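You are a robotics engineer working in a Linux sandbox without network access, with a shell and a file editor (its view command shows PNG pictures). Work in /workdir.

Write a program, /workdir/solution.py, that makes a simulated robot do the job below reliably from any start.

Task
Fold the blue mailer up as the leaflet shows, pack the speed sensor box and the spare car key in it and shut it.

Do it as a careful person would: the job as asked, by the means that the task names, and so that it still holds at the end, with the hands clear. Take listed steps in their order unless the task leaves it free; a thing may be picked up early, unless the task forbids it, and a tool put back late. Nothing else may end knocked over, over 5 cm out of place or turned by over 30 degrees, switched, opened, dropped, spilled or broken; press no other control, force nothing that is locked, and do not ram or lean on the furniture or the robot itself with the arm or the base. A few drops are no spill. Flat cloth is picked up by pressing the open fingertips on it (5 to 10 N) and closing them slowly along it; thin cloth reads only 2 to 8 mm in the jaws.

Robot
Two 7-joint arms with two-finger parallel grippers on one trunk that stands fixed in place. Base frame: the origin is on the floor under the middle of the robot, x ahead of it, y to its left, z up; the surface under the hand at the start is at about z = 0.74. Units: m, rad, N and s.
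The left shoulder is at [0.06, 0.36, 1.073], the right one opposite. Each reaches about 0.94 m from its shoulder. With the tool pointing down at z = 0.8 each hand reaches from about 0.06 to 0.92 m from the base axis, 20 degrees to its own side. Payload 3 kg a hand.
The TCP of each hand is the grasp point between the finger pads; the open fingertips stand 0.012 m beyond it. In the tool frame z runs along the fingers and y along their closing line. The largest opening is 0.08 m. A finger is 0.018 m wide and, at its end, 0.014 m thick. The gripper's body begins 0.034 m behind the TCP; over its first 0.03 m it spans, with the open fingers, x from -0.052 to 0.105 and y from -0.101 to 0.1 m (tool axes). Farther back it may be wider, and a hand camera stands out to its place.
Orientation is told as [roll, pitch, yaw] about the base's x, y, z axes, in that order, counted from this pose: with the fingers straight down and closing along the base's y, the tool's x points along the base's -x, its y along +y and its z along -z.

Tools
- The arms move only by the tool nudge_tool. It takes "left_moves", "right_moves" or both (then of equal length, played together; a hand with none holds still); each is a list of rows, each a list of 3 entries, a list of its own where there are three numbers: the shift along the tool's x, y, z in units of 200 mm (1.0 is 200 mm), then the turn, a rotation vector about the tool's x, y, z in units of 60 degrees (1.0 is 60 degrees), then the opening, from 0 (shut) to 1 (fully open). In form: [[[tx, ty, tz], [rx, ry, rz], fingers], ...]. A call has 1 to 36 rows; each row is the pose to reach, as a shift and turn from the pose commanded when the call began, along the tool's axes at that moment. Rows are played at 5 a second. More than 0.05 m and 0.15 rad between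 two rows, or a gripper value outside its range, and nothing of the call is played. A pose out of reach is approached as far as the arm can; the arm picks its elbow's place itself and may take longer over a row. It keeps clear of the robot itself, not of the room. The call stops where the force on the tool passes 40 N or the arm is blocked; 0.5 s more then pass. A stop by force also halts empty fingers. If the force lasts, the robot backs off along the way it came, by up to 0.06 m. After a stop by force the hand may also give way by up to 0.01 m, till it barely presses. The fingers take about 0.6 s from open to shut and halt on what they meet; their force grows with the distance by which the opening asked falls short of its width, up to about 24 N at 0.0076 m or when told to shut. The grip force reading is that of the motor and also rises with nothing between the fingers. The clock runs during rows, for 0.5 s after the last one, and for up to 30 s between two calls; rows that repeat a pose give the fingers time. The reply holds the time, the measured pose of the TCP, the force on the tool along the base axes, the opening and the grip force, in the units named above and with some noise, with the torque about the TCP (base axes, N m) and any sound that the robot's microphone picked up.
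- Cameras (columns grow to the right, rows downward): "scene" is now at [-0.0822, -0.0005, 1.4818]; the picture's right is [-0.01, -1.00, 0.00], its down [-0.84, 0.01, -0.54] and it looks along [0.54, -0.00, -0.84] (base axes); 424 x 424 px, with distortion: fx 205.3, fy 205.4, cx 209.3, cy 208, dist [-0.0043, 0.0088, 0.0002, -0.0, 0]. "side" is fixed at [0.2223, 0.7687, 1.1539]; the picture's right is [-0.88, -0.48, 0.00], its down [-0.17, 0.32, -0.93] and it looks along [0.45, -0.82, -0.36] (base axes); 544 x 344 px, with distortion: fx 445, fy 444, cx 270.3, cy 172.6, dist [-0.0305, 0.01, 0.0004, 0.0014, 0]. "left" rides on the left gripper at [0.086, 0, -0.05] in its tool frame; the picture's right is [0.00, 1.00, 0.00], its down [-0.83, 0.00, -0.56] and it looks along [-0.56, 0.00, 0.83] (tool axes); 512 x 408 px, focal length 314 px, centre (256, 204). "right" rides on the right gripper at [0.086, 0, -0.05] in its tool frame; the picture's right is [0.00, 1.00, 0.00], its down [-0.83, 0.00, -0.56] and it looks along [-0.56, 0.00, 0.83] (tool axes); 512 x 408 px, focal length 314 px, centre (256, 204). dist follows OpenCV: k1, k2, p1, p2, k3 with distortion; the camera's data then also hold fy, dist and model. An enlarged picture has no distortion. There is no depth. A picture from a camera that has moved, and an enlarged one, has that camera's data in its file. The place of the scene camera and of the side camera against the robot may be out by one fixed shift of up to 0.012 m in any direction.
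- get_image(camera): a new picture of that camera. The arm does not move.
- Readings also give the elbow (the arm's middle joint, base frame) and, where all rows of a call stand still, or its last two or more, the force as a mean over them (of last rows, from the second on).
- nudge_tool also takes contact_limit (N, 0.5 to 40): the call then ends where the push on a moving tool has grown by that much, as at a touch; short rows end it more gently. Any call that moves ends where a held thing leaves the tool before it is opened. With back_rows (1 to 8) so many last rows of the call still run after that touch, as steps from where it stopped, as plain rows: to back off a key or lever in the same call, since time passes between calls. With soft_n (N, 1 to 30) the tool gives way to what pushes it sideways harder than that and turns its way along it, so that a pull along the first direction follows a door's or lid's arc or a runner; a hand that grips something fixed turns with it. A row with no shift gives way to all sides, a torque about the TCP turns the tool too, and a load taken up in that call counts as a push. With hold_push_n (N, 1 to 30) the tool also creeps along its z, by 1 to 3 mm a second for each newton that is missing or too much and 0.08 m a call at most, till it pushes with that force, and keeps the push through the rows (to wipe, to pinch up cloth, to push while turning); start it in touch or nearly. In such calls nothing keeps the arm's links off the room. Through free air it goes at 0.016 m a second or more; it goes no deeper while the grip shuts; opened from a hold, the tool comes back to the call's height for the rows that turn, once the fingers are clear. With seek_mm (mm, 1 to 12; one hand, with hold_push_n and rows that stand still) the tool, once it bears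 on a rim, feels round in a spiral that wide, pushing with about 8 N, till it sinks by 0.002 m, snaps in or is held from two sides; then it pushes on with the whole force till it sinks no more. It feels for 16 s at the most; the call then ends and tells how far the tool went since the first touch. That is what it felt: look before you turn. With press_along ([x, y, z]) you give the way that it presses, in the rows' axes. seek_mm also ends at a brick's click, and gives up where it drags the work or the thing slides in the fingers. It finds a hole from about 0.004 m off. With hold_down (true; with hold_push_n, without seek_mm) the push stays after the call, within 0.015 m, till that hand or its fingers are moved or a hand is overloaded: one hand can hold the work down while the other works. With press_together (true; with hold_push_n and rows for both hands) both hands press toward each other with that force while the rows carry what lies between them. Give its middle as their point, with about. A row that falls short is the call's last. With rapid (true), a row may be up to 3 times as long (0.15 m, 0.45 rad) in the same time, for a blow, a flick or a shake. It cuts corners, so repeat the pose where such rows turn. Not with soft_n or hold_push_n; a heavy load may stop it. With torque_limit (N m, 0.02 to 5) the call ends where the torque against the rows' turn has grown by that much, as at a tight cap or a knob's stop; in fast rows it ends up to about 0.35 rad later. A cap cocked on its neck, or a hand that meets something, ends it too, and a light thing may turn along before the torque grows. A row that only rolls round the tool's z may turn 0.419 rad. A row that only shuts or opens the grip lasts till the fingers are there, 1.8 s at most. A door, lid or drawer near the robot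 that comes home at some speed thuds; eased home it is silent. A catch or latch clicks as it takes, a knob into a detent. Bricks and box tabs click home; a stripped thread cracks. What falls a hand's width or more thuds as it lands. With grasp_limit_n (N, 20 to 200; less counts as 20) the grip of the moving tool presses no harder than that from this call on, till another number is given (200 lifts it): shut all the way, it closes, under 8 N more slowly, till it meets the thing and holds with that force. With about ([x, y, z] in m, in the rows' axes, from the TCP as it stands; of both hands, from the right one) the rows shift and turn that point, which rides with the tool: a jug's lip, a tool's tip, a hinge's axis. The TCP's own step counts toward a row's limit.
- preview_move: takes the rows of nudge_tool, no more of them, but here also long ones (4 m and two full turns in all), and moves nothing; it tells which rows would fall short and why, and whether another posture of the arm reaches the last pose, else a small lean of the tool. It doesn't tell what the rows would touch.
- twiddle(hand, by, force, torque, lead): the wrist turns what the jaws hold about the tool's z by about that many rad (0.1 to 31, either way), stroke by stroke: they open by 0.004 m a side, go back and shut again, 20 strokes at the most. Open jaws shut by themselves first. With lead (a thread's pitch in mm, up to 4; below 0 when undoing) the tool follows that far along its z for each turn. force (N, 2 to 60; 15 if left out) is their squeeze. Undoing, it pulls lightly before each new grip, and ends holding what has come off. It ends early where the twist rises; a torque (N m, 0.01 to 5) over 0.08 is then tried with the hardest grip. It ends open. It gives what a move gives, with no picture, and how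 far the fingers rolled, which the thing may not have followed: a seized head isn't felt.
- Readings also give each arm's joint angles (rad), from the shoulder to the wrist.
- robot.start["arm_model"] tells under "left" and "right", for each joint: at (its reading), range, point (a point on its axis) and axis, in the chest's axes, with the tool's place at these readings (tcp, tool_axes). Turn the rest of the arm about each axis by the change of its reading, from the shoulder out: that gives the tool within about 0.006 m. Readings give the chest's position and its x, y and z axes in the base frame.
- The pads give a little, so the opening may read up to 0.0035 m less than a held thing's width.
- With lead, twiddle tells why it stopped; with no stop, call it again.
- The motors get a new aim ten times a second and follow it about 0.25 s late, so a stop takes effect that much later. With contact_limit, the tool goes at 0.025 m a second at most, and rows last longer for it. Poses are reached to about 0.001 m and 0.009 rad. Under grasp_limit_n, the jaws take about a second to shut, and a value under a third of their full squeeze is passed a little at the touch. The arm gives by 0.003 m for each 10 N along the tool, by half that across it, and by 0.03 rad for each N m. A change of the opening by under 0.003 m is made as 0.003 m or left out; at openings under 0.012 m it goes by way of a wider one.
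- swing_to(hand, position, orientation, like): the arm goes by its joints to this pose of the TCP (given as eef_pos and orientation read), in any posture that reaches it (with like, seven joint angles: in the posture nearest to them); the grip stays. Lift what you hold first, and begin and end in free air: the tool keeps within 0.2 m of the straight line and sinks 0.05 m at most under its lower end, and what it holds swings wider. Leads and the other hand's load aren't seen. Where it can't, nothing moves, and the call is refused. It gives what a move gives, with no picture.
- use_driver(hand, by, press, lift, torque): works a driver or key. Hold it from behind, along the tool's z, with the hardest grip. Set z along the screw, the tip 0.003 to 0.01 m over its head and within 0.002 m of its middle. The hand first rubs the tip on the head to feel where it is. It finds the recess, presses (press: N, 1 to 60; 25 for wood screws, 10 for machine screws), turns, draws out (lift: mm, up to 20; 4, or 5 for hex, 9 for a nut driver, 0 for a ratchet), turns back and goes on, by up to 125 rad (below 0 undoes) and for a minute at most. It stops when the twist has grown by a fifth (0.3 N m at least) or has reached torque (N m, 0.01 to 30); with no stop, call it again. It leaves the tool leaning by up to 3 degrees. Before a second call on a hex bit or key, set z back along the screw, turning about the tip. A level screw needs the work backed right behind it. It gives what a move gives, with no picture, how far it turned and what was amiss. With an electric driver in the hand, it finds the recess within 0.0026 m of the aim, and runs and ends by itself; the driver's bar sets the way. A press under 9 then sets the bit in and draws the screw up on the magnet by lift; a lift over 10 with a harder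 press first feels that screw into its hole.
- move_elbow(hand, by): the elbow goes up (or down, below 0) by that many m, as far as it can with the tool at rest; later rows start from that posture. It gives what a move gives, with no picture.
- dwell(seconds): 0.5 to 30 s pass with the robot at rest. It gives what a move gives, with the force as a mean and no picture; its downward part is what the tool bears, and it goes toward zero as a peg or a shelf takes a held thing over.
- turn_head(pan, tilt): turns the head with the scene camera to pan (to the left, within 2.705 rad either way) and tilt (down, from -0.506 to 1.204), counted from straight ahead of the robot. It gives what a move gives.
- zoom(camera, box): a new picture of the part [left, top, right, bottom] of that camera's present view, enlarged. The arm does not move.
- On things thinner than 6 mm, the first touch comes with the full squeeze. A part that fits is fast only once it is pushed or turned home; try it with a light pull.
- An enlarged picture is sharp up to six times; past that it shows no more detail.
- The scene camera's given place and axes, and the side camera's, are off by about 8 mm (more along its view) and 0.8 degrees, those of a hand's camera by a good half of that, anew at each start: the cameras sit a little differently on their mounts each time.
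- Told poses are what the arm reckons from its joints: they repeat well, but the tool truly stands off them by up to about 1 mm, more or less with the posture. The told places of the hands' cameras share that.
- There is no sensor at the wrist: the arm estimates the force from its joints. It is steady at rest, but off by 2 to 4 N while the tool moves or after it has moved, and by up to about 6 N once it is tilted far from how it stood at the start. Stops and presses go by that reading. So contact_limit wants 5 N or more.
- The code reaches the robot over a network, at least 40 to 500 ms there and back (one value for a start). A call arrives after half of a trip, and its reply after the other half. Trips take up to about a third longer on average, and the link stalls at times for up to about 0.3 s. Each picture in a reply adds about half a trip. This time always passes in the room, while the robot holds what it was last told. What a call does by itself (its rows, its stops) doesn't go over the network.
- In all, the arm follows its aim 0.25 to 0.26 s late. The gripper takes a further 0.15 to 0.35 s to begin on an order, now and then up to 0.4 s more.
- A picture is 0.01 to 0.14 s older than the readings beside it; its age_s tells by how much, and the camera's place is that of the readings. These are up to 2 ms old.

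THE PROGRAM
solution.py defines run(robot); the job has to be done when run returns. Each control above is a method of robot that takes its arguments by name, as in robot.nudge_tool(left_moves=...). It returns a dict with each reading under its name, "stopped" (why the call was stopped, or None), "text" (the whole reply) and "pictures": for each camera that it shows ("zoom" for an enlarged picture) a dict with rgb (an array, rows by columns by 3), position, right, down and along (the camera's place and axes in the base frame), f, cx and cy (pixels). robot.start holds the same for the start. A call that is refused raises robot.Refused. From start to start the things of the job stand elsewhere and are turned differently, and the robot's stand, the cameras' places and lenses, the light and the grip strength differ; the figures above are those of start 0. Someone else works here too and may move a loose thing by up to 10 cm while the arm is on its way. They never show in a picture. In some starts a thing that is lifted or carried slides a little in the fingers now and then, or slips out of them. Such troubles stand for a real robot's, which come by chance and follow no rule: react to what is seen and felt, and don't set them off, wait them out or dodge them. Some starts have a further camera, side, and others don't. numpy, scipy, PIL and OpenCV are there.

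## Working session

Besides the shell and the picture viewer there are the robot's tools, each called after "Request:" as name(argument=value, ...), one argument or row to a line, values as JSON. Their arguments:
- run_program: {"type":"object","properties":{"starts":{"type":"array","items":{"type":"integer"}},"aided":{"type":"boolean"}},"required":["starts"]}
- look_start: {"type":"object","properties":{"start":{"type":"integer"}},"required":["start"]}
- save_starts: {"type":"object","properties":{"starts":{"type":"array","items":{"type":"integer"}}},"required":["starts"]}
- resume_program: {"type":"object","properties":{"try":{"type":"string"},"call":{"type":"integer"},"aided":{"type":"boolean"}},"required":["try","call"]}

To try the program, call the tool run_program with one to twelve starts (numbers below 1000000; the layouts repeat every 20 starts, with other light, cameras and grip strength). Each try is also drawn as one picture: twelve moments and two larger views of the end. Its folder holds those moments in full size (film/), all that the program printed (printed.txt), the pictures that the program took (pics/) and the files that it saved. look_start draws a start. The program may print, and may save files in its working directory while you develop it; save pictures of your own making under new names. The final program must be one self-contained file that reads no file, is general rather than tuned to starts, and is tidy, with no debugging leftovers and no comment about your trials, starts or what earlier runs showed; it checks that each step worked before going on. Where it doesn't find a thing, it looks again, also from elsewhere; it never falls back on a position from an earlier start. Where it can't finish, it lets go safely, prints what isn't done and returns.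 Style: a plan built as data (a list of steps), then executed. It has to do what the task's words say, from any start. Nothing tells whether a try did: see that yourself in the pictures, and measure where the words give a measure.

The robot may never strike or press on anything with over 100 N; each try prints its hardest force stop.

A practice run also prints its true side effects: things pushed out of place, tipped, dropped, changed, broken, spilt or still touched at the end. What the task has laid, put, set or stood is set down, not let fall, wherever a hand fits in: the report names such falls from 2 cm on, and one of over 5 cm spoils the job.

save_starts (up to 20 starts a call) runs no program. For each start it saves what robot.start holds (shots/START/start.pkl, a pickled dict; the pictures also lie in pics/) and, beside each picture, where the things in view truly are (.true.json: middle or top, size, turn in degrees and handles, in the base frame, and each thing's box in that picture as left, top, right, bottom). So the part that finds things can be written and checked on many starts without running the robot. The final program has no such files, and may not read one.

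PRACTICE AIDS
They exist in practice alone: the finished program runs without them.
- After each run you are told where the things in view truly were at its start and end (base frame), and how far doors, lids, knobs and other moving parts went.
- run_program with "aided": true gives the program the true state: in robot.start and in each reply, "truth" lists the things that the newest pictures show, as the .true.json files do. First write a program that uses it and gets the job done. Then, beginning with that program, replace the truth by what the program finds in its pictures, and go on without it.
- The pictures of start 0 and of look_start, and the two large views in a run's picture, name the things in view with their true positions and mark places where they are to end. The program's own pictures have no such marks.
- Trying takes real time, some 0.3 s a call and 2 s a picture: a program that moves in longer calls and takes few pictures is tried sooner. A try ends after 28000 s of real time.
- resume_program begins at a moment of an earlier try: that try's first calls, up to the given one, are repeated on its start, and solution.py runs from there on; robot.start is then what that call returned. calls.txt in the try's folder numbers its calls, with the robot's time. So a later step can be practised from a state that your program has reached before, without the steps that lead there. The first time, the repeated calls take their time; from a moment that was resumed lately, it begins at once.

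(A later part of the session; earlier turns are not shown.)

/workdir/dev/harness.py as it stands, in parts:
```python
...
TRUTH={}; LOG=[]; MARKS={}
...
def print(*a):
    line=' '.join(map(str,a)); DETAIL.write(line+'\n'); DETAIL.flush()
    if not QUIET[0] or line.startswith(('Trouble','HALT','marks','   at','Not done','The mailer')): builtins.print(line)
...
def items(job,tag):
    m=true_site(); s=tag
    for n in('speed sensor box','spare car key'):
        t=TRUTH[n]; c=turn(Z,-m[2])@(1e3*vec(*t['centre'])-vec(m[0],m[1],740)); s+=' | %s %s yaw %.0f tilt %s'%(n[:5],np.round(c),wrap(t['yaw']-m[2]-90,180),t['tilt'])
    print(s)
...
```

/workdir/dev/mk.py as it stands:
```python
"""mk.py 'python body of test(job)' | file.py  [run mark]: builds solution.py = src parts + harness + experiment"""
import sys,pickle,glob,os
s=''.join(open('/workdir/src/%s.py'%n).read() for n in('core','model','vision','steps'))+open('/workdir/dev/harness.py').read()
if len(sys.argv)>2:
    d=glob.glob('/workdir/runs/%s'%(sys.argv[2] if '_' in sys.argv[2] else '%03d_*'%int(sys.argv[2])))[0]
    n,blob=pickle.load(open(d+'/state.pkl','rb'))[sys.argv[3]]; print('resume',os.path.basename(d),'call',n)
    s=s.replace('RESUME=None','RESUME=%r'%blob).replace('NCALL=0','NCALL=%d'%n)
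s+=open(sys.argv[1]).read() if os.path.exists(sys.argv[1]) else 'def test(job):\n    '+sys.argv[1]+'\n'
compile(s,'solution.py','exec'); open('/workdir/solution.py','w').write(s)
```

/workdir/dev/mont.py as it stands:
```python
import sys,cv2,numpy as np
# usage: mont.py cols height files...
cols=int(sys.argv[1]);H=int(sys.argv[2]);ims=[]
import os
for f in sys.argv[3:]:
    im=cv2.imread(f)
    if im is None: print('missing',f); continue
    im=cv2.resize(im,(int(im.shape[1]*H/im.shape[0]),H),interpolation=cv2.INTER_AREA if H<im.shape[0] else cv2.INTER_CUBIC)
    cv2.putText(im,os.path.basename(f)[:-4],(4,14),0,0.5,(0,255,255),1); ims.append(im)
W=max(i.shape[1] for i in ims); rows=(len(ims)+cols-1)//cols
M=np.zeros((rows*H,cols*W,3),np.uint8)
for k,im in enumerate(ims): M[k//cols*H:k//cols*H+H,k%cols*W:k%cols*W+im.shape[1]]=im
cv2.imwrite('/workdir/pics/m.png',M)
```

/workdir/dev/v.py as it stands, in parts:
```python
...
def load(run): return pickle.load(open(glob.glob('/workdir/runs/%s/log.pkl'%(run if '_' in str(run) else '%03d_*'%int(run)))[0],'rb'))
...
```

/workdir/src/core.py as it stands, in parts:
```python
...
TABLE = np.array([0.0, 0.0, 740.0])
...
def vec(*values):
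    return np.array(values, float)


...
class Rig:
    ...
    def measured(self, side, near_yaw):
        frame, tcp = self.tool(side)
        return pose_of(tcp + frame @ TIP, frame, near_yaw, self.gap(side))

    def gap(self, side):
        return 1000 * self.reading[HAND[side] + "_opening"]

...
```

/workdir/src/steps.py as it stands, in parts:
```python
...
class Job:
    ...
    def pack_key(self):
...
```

```bash
cd /workdir && python3 dev/rep.py 073; sed -n '/== 14/,$p' runs/073_start4/detail.txt | head -30; sed -n '218,236p' runs/073_start4/calls.txt | cut -c1-200; ls runs/073_start4
```

```text
## 073_start11
 clear 5:9pc 17:9pc  force 
 grip 1:19/39.0 2:20/35.4 7:25/2.9 11:26/2.9 13:20/38.8 15:21/67.4
  {edge 415} 3[ @465 -10 -1] 4[back 40] 5[front 76 back 39] 6[front 76 back 87 bearL -14 bearR -14 @469 -8 -2] 10[front 88 back 86 fearL 93 bearL 88 fearR 92 bearR 85] 12[] 18[flap 61 wingL 92 wingR 95] 19[lid 92 flap 88 wingL 92 wingR 95 @602 -1 2]
## 073_start3
 clear 5:10pc 6:29pc 17:9pc  force 
 grip 1:20/38.7 2:19/35.4 7:21/3.0 11:21/3.0 13:20/38.7 15:20/67.5
  {edge 414} 3[ @465 -10 -1] 4[back 41] 5[front 77 back 40] 6[front 77 back 87 bearL -14 bearR -14 @463 -12 -3] 10[front 88 back 87 fearL 92 bearL 88 fearR 92 bearR 87] {mis 0.000 err [ 3.4 -0.1  0.3] back 0 front -2 bearL -0 } 12[] 18[flap 61 wingL 92 wingR 95] 19[lid 92 flap 88 wingL 92 wingR 95 @608 -1 1]
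## 073_start4
 clear 5:9pc 11:22cc 12:15cc  force 6:25
 grip 1:18/38.8 2:19/35.5 7:20/2.9 11:20/2.9 13:20/38.8 15:26/0.0
  {edge 464} 3[ @513 -10 0] 4[back 41] 5[front 76 back 40] 6[front 76 back 87 bearL -14 bearR -14 @511 -10 -1] 10[front 88 back 87 fearL 93 bearL 86 fearR 93 bearR 86] 12[]
## 073_start9
 clear 5:10pc 17:6pc  force 
 grip 1:18/38.9 2:18/35.6 7:19/3.0 11:20/3.0 13:18/38.9 15:19/67.7
  {edge 464} 3[ @515 -10 -1] 4[back 41] 5[front 76 back 40] 6[front 76 back 87 bearL -14 bearR -14 @513 -10 -2] 10[front 88 back 87 fearL 94 bearL 88 fearR 93 bearR 86] 12[] 18[flap 60 wingL 92 wingR 95] 19[lid 92 flap 88 wingL 92 wingR 94 @598 2 3]
== 14 settle_sensor t513 n216  | 601 4 2 | j1 -0.0 0.1
    | speed [ 31. -10.  13.] yaw 0 tilt 0 | spare [ -63. -443.    8.] yaw -2 tilt 0
   item spare err [ 6.8 -3.1  6.9]
   item spare err [ 2.5 -2.5  0.6]
   [227] stopped: stopped in row 11 (right hand): the held thing left the tool; the commanded pose is now the measured one
Trouble at 'pack the spare car key': stopped in row 11 (right hand): the held thing left the tool; the commanded pose is now the measured one
   trouble t526 n228  | 601 4 2 | j1 -0.0 0.7 | lag [ 0.1 -0.1  0.2] F [2. 3. 1.] gap 40.0
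   trouble t526 n228  | 601 4 2 | j1 -0.0 0.7 | lag [0. 0. 0.] F [-1.  1.  2.] gap 56.5
   fit mis 0.000 err [ 1.3 -0.4  0.3] 
   item spare None
   item spare None
   item spare None
   item spare None
Trouble at 'pack the spare car key': the spare car key is not to be seen
   trouble t552 n254  | 601 4 2 | j1 -0.0 -0.1 | lag [-0.1  0.6 -0.2] F [ 2. -0. -1.] gap 39.8
   trouble t552 n254  | 601 4 2 | j1 -0.0 -0.1 | lag [ 0.3  0.  -0.3] F [-1.  0.  1.] gap 40.2
   fit mis 0.000 err [ 1.2 -0.4  0.3] 
   item spare None
   item spare None
   item spare None
   item spare None
Trouble at 'pack the spare car key': the spare car key is not to be seen
   trouble t573 n280  | 601 4 2 | j1 -0.0 -0.1 | lag [-0.5 -0.1  0.1] F [1. 2. 0.] gap 39.8
   trouble t573 n280  | 601 4 2 | j1 -0.0 -0.1 | lag [ 0.2 -0.4  0. ] F [-3.  1.  1.] gap 40.0
   fit mis 0.000 err [ 1.2 -0.4  0.3] 
   item spare None
   item spare None
   item spare None
   item spare None
Trouble at 'pack the spare car key': the spare car key is not to be seen
218 513.3 s zoom
219 514.3 s nudge_tool
220 515.8 s swing_to
221 517.0 s nudge_tool
222 517.1 s get_image
223 520.6 s nudge_tool
224 521.6 s nudge_tool
225 523.5 s nudge_tool
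226 523.6 s zoom
227 526.4 s nudge_tool
228 526.5 s get_image
229 526.6 s get_image
230 526.8 s zoom
231 527.0 s get_image
232 527.2 s zoom
233 528.1 s nudge_tool
234 529.8 s nudge_tool
235 531.0 s nudge_tool
236 532.8 s nudge_tool
calls.txt
detail.txt
film
film.png
halt_scene.png
halt_side.png
log.pkl
pics
printed.txt
solution.py
state.pkl
w1_scene.png
w1_side.png
w2_scene.png
w2_side.png
w3_scene.png
w3_side.png
w4_scene.png
w4_side.png
```

```bash
cd /workdir && python3 dev/mont.py 2 420 runs/073_start4/w1_scene.png runs/073_start4/w1_side.png runs/073_start4/halt_scene.png runs/073_start4/halt_side.png; python3 - <<'E'
import pickle,numpy as np
for s in (4,3,9):
    L=pickle.load(open('/workdir/runs/073_start%d/log.pkl'%s,'rb'))
    print(s,[(e[1],round(e[8],1),round(1e3*e[10],1)) for e in L if e[0]=='q' and e[2]==15][:12])
E
```

```text
4 [(219, 0.0, 39.8), (220, 0.0, 39.8), (221, 0.1, 79.8), (223, 17.9, 67.4), (224, 18.2, 67.4), (225, 0.4, 68.0), (227, 0.1, 56.5), (233, 0.1, 1.8), (234, 26.0, 0.0), (235, 25.5, 0.0), (236, 26.1, 0.0), (237, 25.1, 0.0)]
3 [(243, 0.0, 39.9), (244, 0.1, 39.9), (245, 0.1, 79.5), (247, 19.5, 67.5), (248, 19.2, 67.5), (249, 19.5, 67.5), (251, 19.2, 67.5), (252, 0.1, 80.1), (253, 0.0, 80.1), (254, 0.1, 80.1), (256, 0.2, 80.1), (257, 0.1, 39.9)]
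9 [(232, 0.1, 39.9), (233, 0.1, 39.9), (234, 0.1, 79.9), (236, 18.7, 67.7), (237, 18.5, 67.7), (238, 19.2, 67.7), (240, 19.0, 67.7), (241, 0.0, 79.5), (242, 0.0, 79.5), (243, 0.0, 79.5), (245, 0.2, 79.5), (246, 0.0, 44.6)]
```

View /workdir/pics/m.png

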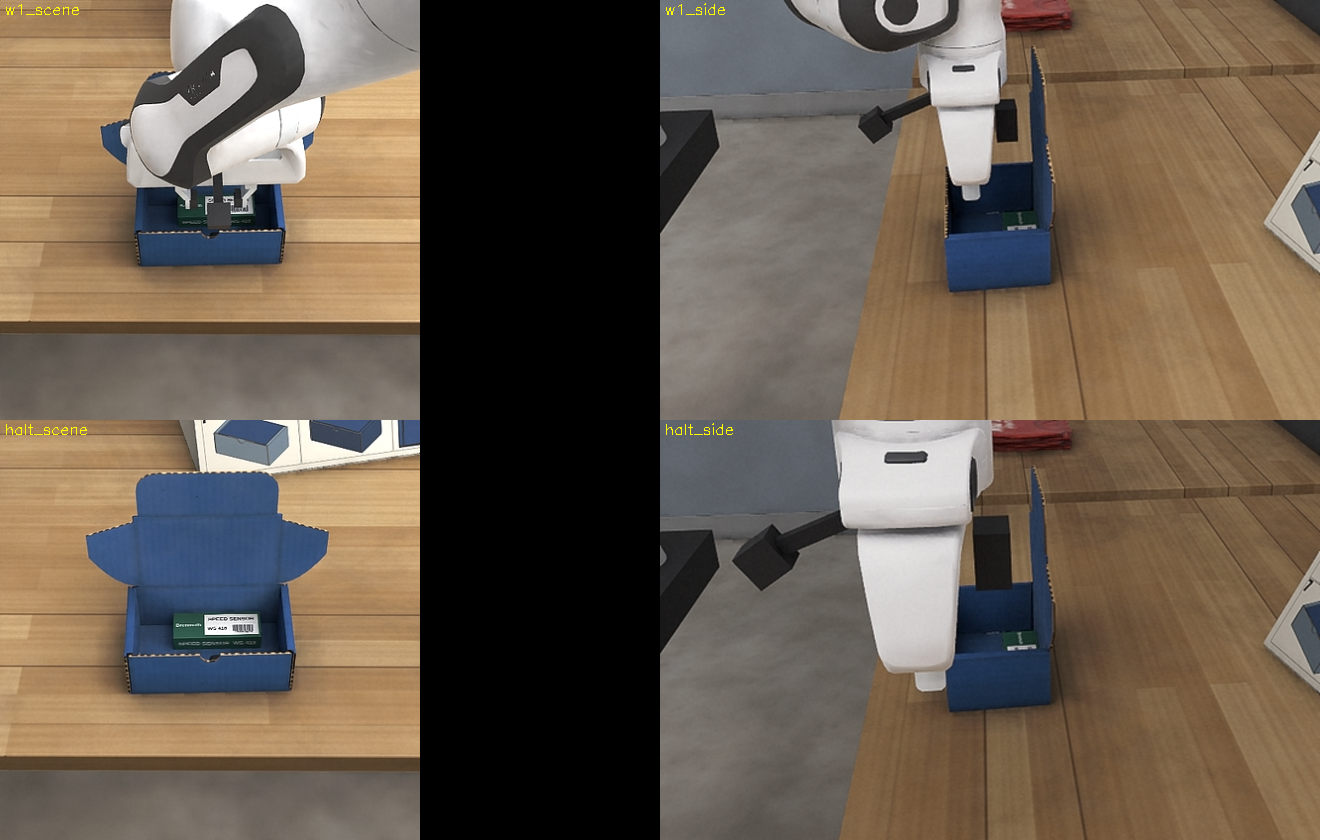

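```bash
cd /workdir && python3 - <<'E'
import pickle,glob
for f in sorted(glob.glob('/workdir/runs/07[0-3]*/log.pkl')):
    L=pickle.load(open(f,'rb')); out=[]
    for e in L:
        if e[0]=='q' and e[2] in(1,2,13,15):
            for h in (0,1):
                g=1e3*e[9+h]
                if (34<g<39.5 or 66<g<69) and e[7+h]<15: out.append((e[1],e[2],round(e[7+h],1),round(g,1)))
    print(f[14:25],out)
E
cat > dev/x.py <<'E'
def test(job):
    play=job.rig.play; k=[0]
    def p(paths,carrying=False):
        if not carrying: return play(paths,carrying)
        n=max(map(len,paths.values()))
        for i in range(0,n,3):
            try: play({s:v[i:i+3] for s,v in paths.items()},carrying)
            finally:
                job.robot.get_image(camera='right'); r=job.rig.reading; t=TRUTH['spare car key']
                print('t%.1f F %.1f gap %.1f'%(job.robot.clock,r['right_finger_force'],job.rig.gap(-1)),job.rig.aim[-1][:3],1e3*vec(*t['centre'])-TABLE-job.rig.measured(-1,0)[:3],t['tilt'])
    job.rig.play=p
    job.pack_key()
E
python3 dev/mk.py dev/x.py 073_start4 15
```

```text
resume 073_start4 call 217Traceback (most recent call last):
  File "<stdin>", line 7, in <module>
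IndexError: tuple index out of range
```

Request:
resume_program(
  try="073_start4",
  call=217,
  aided=true,
)

```text
start 4: the program ran to its end; ended at 530 s after 25 calls; force stops 0; side effects: pp key was dropped, not set down; speed sensor box was let fall 3 cm into its place; spare car key was let fall 6 cm into its place; picture: runs/074_start4/film.png
truly, at the start (base frame, m): blue mailer middle [0.632, -0.071, 0.741], turned -115.0 degrees; speed sensor box middle [0.601, 0.309, 0.75], turned 49.0 degrees; blue mailer inside top [0.635, -0.073, 0.743], turned -115.0 degrees; spare car key middle [0.645, -0.322, 0.748], turned -160.0 degrees; blue mailer right inner wall middle [0.554, -0.24, 0.741], turned to -0.0 degrees (shut 90.0, open 0.0); blue mailer right wall top middle [0.568, -0.21, 0.741], turned to -0.0 degrees (shut 90.0, open 0.0); blue mailer right front ear middle [0.514, -0.135, 0.741], turned to -0.0 degrees (shut 90.0, open 0.0); blue mailer left inner wall middle [0.71, 0.097, 0.741], turned to -0.0 degrees (shut 90.0, open 0.0); blue mailer right outer wall middle [0.582, -0.179, 0.741], turned to -0.0 degrees (shut 90.0, open 0.0); blue mailer left wall top middle [0.696, 0.068, 0.741], turned to -0.0 degrees (shut 90.0, open 0.0); blue mailer left front ear middle [0.604, 0.06, 0.741], turned to -0.0 degrees (shut 90.0, open 0.0); blue mailer left outer wall middle [0.682, 0.037, 0.741], turned to -0.0 degrees (shut 90.0, open 0.0); blue mailer right back ear middle [0.66, -0.203, 0.741], turned to 0.0 degrees (shut 90.0, open 0.0); blue mailer front wall middle [0.558, -0.037, 0.741], turned to 0.0 degrees (shut 90.0, open 0.0); blue mailer left back ear middle [0.75, -0.007, 0.741], turned to 0.0 degrees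 (shut 90.0, open 0.0); blue mailer right lid wing middle [0.738, -0.23, 0.741], turned to 0.0 degrees (shut 90.0, open 0.0)
truly, at the end (base frame, m): blue mailer middle [0.601, 0.004, 0.741], turned -88.0 degrees; speed sensor box middle [0.632, -0.005, 0.753], turned -88.0 degrees; blue mailer inside top [0.605, 0.004, 0.743], turned -88.0 degrees; blue mailer right wall top middle [0.604, -0.081, 0.803], turned to 80.9 degrees (shut 90.0, open 0.0); blue mailer right front ear middle [0.575, -0.082, 0.771], turned to 89.5 degrees (shut 90.0, open 0.0); blue mailer right inner wall middle [0.604, -0.077, 0.774], turned to 98.4 degrees (shut 90.0, open 0.0); blue mailer right outer wall middle [0.604, -0.085, 0.772], turned to 89.6 degrees (shut 90.0, open 0.0); blue mailer front wall middle [0.55, 0.002, 0.772], turned to 89.9 degrees (shut 90.0, open 0.0); blue mailer right lid wing middle [0.657, -0.094, 0.853], turned to -1.4 degrees (shut 90.0, open 0.0); blue mailer lid middle [0.654, 0.005, 0.852], turned to 0.0 degrees (shut 90.0, open 0.0); blue mailer back wall middle [0.653, 0.005, 0.772], turned to 89.5 degrees (shut 90.0, open 0.0); blue mailer tuck flap middle [0.654, 0.005, 0.929], turned to 0.8 degrees (shut 90.0, open 0.0); blue mailer left wall top middle [0.599, 0.089, 0.803], turned to 81.0 degrees (shut 90.0, open 0.0); blue mailer left inner wall middle [0.599, 0.085, 0.774], turned to 98.2 degrees (shut 90.0, open 0.0); blue mailer left front ear middle [0.57, 0.088, 0.771], turned to 89.5 degrees (shut 90.0, open 0.0); blue mailer left outer wall middle [0.599, 0.092, 0.772], turned to 89.6 degrees (shut 90.0, open 0.0)
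truly, parts that move: blue mailer right inner wall turns from 90 (shut) to 0 (open) degrees: -0 at the start, -0 to 107.9 on the way, 98.4 at the end; blue mailer right wall top turns from 90 (shut) to 0 (open) degrees: -0 at the start, -0.2 to 97.6 on the way, 80.9 at the end; blue mailer right front ear turns from 90 (shut) to 0 (open) degrees: -0 at the start, -0 to 161.4 on the way, 89.5 at the end; blue mailer left inner wall turns from 90 (shut) to 0 (open) degrees: -0 at the start, -0 to 102.9 on the way, 98.2 at the end; blue mailer right outer wall turns from 90 (shut) to 0 (open) degrees: -0 at the start, -0.1 to 89.8 on the way, 89.6 at the end; blue mailer left wall top turns from 90 (shut) to 0 (open) degrees: -0 at the start, -0 to 99.2 on the way, 81 at the end; blue mailer left front ear turns from 90 (shut) to 0 (open) degrees: -0 at the start, -0 to 160.1 on the way, 89.5 at the end; blue mailer left outer wall turns from 90 (shut) to 0 (open) degrees: -0 at the start, -0 to 90.3 on the way, 89.6 at the end
   item spare err [ 7.  -3.   5.4]
   item spare err [ 2.4 -2.4  0.7]
t522.1 F 17.9 gap 67.4 [ 556.4 -443.4   14. ] [-3.4  0.5  3.6] 0
t523.5 F 18.0 gap 67.4 [ 569.8 -355.4   14. ] [-2.7  0.6  3.9] 0
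t524.9 F 0.1 gap 68.0 [ 583.2 -267.4   14. ] [-3.3  0.3 -5.5] 0
t526.5 F 19.3 gap 67.1 [ 581.  -215.    63.5] [-3.6  0.1 -5.4] 0
t527.8 F 19.1 gap 67.1 [ 579.5 -140.3   80. ] [-3.2  0.3 -5.4] 0
   [236] stopped: stopped in row 3 (right hand): the held thing left the tool; the commanded pose is now the measured one
t529.3 F 0.1 gap 58.0 [578.  -54.3  80.2] [ -7.   16.3 -69.2] 0
HALT Trouble('stopped in row 3 (right hand): the held thing left the tool; the commanded pose is now the measured one')
   at [('work', 720), ('move', 206), ('p', 1429), ('play', 196)]
halt t529 n238  | 601 4 2 | j1 -0.0 0.6 | lag [0.4 0.4 0.1] F [3. 3. 1.] gap 40.0
halt t529 n238  | 601 4 2 | j1 -0.0 0.6 | lag [0. 0. 0.] F [-1.  1.  1.] gap 58.0
marks end:242
```

```bash
cd /workdir; ls runs/074_start4/pics/*.png | xargs -n1 basename | tr '\n' ' '; python3 dev/mont.py 3 300 $(ls runs/074_start4/pics/*right.png | tail -6)
```

```text
259_scene.png 260_scene.png 261_zoom.png 265_right.png 268_right.png 270_right.png 272_right.png 273_zoom.png 275_right.png 277_right.png 279_right.png 280_scene.png 281_scene.png 282_zoom.png 283_side.png 284_zoom.png 
```

View /workdir/pics/m.png

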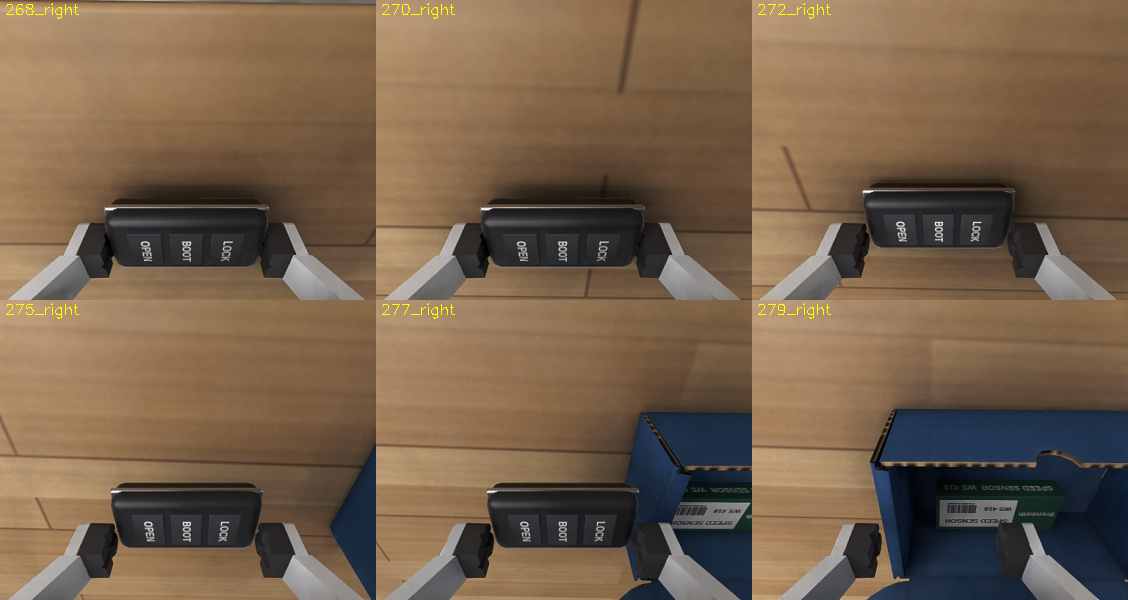

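```bash
cd /workdir && sed -n '/== 4 /,/== 5 /p' runs/073_start11/detail.txt | cut -c1-220; sed -n '70,84p' runs/073_start11/calls.txt | tr '\n' ';'; echo; python3 - <<'E'
import pickle,numpy as np
np.set_printoptions(precision=1,suppress=True,linewidth=200)
for s in (11,3,9,4):
    L=pickle.load(open('/workdir/runs/073_start%d/log.pkl'%s,'rb'))
    print(s,[(e[1],np.round(e[6]).astype(int).tolist()) for e in L if e[0]=='q' and e[2]==5][2:9])
E
sed -n '/== 12 /,/== 13 /p' runs/073_start3/detail.txt | cut -c1-200; python3 dev/mont.py 2 400 runs/073_start11/w1_scene.png runs/073_start3/w1_scene.png
```

```text
== 4 raise_back t134 n70 back 40 | 461 -10 -1 | j1 -0.3 -0.3
   fit mis 0.000 err [-0.2 -2.8  0.6] back 1
   [79] stopped: stopped in row 9 (right hand): the force on the tool passed its limit at 40 N (the readings are from after the stop); the commanded pose is now the me
Trouble at 'fold up the front wall': stopped in row 9 (right hand): the force on the tool passed its limit at 40 N (the readings are from after the stop); the commanded pose is now the measured one
   trouble t150 n80 back 40 | 465 -10 -2 | j1 2.0 0.2 | lag [0. 0. 0.] F [ 0.  2. -2.] gap 80.0
   trouble t150 n80 back 40 | 465 -10 -2 | j1 2.0 0.2 | lag [0.7 0.6 8.9] F [ 0. -2. -0.] gap 70.0
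   fit mis 0.000 err [ 0.7 -2.8  0.3] back 1 front -9
   fit mis 0.000 err [ 0.8 -2.9  0.3] back 1 front -8
   fit mis 0.000 err [ 1.  -3.   0.4] back 1 front -0
== 5 fold_front t211 n111 front 76 back 39 | 469 -8 -2 | j1 -0.3 -0.3
70 133.9 s zoom;71 135.1 s nudge_tool;72 135.9 s swing_to;73 136.7 s swing_to;74 136.8 s zoom;75 138.3 s swing_to;76 140.8 s nudge_tool;77 140.9 s zoom;78 145.8 s nudge_tool;79 150.2 s nudge_tool;80 150.3 s get_image;81 150.5 s get_image;82 150.6 s zoom;83 150.7 s get_image;84 150.9 s zoom;
11 [(73, [0, -2, -1]), (75, [0, -3, -2]), (76, [-1, -3, 0]), (78, [-7, -6, 20]), (79, [0, -2, 0]), (85, [0, -2, 0]), (86, [0, -2, 0])]
3 [(72, [2, 0, 2]), (74, [2, 0, 1]), (75, [0, 1, 0]), (77, [-7, -5, 23]), (78, [-1, -1, 21]), (79, [0, 0, 20]), (80, [0, -1, 20])]
9 [(81, [0, 0, 0]), (83, [0, 0, 0]), (84, [0, 0, 1]), (86, [-7, -2, 22]), (87, [0, 0, 20]), (88, [0, 0, 20]), (89, [0, -1, 20])]
4 [(72, [-1, 2, 2]), (74, [-1, 2, 2]), (75, [-2, 2, 2]), (77, [-9, -3, 20]), (78, [-2, 1, 17]), (79, [-1, 1, 17]), (80, [-2, 1, 18])]
== 12 fold_side t440 n178  | 600 0 0 | j1 -0.2 -0.3
   fit mis 0.000 err [ 1.6 -0.7 -0.3] 
   item speed err [3.7 2.7 0.9]
   item speed err [2.2 2.7 0. ]
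Trouble at 'pack the speed sensor box': the speed sensor box is not between the fingers
   trouble t458 n190  | 600 0 0 | j1 -0.3 -0.3 | lag [-0.2  0.4  0. ] F [-2. -1. -4.] gap 0.0
   trouble t458 n190  | 600 0 0 | j1 -0.3 -0.3 | lag [-0.2 -0.1  0. ] F [ 2.  0. -1.] gap 39.9
   fit mis 0.000 err [ 1.6 -0.6 -0.3] 
   item speed err [4.7 2.1 0.7]
   item speed err [ 1.5  1.8 -0.4]
   fit mis 0.001 err [ 2.2 -0.6 -0.4] 
   item speed err [ 0.8 -8.3 -0.3]
== 13 pack_sensor t504 n223  | 600 0 0 | j1 -0.3 -0.3
```

View /workdir/pics/m.png

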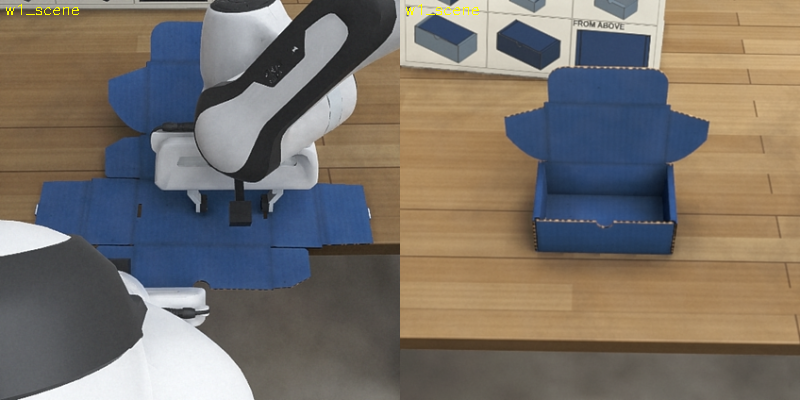

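```bash
cd /workdir && python3 - <<'E'
import pickle,numpy as np
L=pickle.load(open('/workdir/runs/073_start3/log.pkl','rb'))
for e in L:
    if e[0]=='item' and e[1]['step']==13: t=e[1]['truth']['speed sensor box']; print(e[1]['n'],t['centre'],t['yaw'])
    if e[0]=='q' and e[2]==13 and 183<e[1]<192: print('  q',e[1],np.round(e[5]),round(e[7],1),round(1e3*e[9],1))
E
sed -n '182,191p' runs/073_start3/calls.txt | tr '\n' ';'; grep -h "stopped" runs/071_start{9,16}/detail.txt | cut -c1-110; cat dev/dry.py | head -50
```

```text
183 [0.623, 0.439, 0.75] -180.0
  q 184 [-2.  0. -2.] 0.2 40.8
  q 185 [-1.  0. -1.] 0.0 40.8
  q 186 [-2. -2. -1.] 0.0 64.8
187 [0.623, 0.439, 0.75] -180.0
  q 188 [-2. -2. -1.] 9.4 0.0
  q 189 [-2. -1. -4.] 9.6 0.0
206 [0.697, 0.385, 0.75] 178.0
210 [0.697, 0.385, 0.75] 178.0
219 [0.611, 0.0, 0.753] 66.0
182 448.5 s zoom;183 448.8 s zoom;184 449.6 s nudge_tool;185 450.4 s swing_to;186 451.6 s nudge_tool;187 451.7 s get_image;188 457.0 s nudge_tool;189 457.9 s nudge_tool;190 458.0 s get_image;191 458.1 s get_image;   [87] stopped: stopped in row 9 (right hand): the force on the tool passed its limit at 40 N (the readings a
Trouble at 'fold up the front wall': stopped in row 9 (right hand): the force on the tool passed its limit at 
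   [200] stopped: stopped in row 1 (right hand): the held thing left the tool; the commanded pose is now the m
   [202] stopped: stopped in row 6 (right hand): the held thing left the tool; the commanded pose is now the m
   [226] stopped: stopped in row 17 (left hand): the held thing left the tool; the commanded pose is now the m
   [87] stopped: stopped in row 9 (right hand): the force on the tool passed its limit at 40 N (the readings a
Trouble at 'fold up the front wall': stopped in row 9 (right hand): the force on the tool passed its limit at 
   [181] stopped: stopped in row 11 (right hand): the held thing left the tool; the commanded pose is now the 
   [206] stopped: stopped in row 9 (left hand): the held thing left the tool; the commanded pose is now the me
   [208] stopped: stopped in row 6 (left hand): the held thing left the tool; the commanded pose is now the me
   [310] stopped: stopped in row 25 (right hand): the held thing left the tool; the commanded pose is now the 
"""dry run of the steps: poses only"""
exec(open('/workdir/dev/arms.py').read()); exec(open('/workdir/src/steps.py').read())
class FR(Rig):
    def __init__(s): s.aim={h:pose(500,h*360,210,gap=40) for h in HAND}; s.clicks=0; s.rec=[]; s.g=3
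    def play(s,paths,*a,**o):
        for i in range(max(map(len,paths.values()))):
            for h,r in paths.items(): s.aim[h]=r[min(i,len(r)-1)].copy()
            s.rec.append((s.tag,dict(s.aim)))
        s.clicks+=1; return True
    def home(s,h,elbow_out=.35): s.rec.append(('home',(h,elbow_out)))
    def wait(s,t): pass
    def gap(s,h): return s.g
class FJ(Job):
    def __init__(s,edge):
        s.rig=FR(); s.edge=edge; s.folds={}; s.locked=set(); s.held=s.load=s.anchor=None; s.site=vec(edge+45,-10,0); s.items={}
    def look(s,*a): pass
    def confirm(s): pass
    def hand_view(s,h): return None
    def find(s,item): s.rig.g=item.size[1] if item is SENSOR else 68; return vec(s.edge+210,440,0) if item is SENSOR else vec(s.edge+90,-440,0)
    def sensor_corners(s): s.rig.g=3; s.look_inside(1); return np.ones((4,2))
    def pick(s,item,site,grip_at,width):
        global find_item; find_item=lambda *a:site; r=Job.pick(s,item,site,grip_at,width); s.rig.g=3; return r
    def place_blank(s,slack=1): s.rest(*HAND)
AFTER={4:dict(back=41),5:dict(front=77),6:dict(back=87),8:dict(back=70),10:dict(back=87),16:dict(lid=0),18:dict(flap=60)}
def dry(edge,first=4,last=20):
    j=FJ(edge)
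    for i,st in list(enumerate(PLAN))[4:last]:
        j.rig.tag=i
        try: st.action(j,*st.arguments)
        except (AttributeError,TypeError,Trouble) as e:
            if i not in(15,19): raise
        j.folds.update(AFTER.get(i,{}))
    return [r for r in j.rig.rec if r[0]=='home' or r[0]>=first]
def stretch(h,q):
    k=skel(h,q); return np.linalg.norm(k['wrist']-k['sh'])
def check(rec,every=2,home=lambda h,a=.35:vec(-a,-.15,a,2.5,0,.8,0)):
    q={h:home(h) for h in HAND}; res={}; last={}
    for n,(tag,aim) in enumerate(rec):
        if tag=='home': q[aim[0]]=home(*aim); last.pop(aim[0],0); continue
        if n%every: continue
        r=res.setdefault(tag,dict(far=(0,),near=(999,),j6=(9,),clear=(999,),err=(0,)))
        for h in HAND:
            if h in last and (last[h]==aim[h]).all(): continue
            last[h]=aim[h]; q[h],e=joints(h,[aim[h]],q[h])[0]; d=stretch(h,q[h]); P=tuple(aim[h][:6].round().astype(int).tolist())
            r['far']=max(r['far'],(round(d),P)); r['near']=min(r['near'],(round(d),P)); r['j6']=min(r['j6'],(round(q[h][5],2),P)); r['err']=max(r['err'],(round(e*1e3),P))
        if abs(aim[1][1]-aim[-1][1])<400: r['clear']=min(r['clear'],clear(q[1],q[-1]))
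    for t,r in res.items():
        print(t,PLAN[t].action.__name__,'far',r['far'] if r['far'][0]>690 else r['far'][0],'near',r['near'] if r['near'][0]<270 else r['near'][0],'j6',r['j6'] if r['j6'][0]<-.4 else float(r['j6'][0]),'clear',r['clear'],'ERR %s'%(r['err'],) if r['err'][0] else '')
if __name__=='__main__':
    for e in sys.argv[1:]: print('edge',e); check(dry(float(e)))
```

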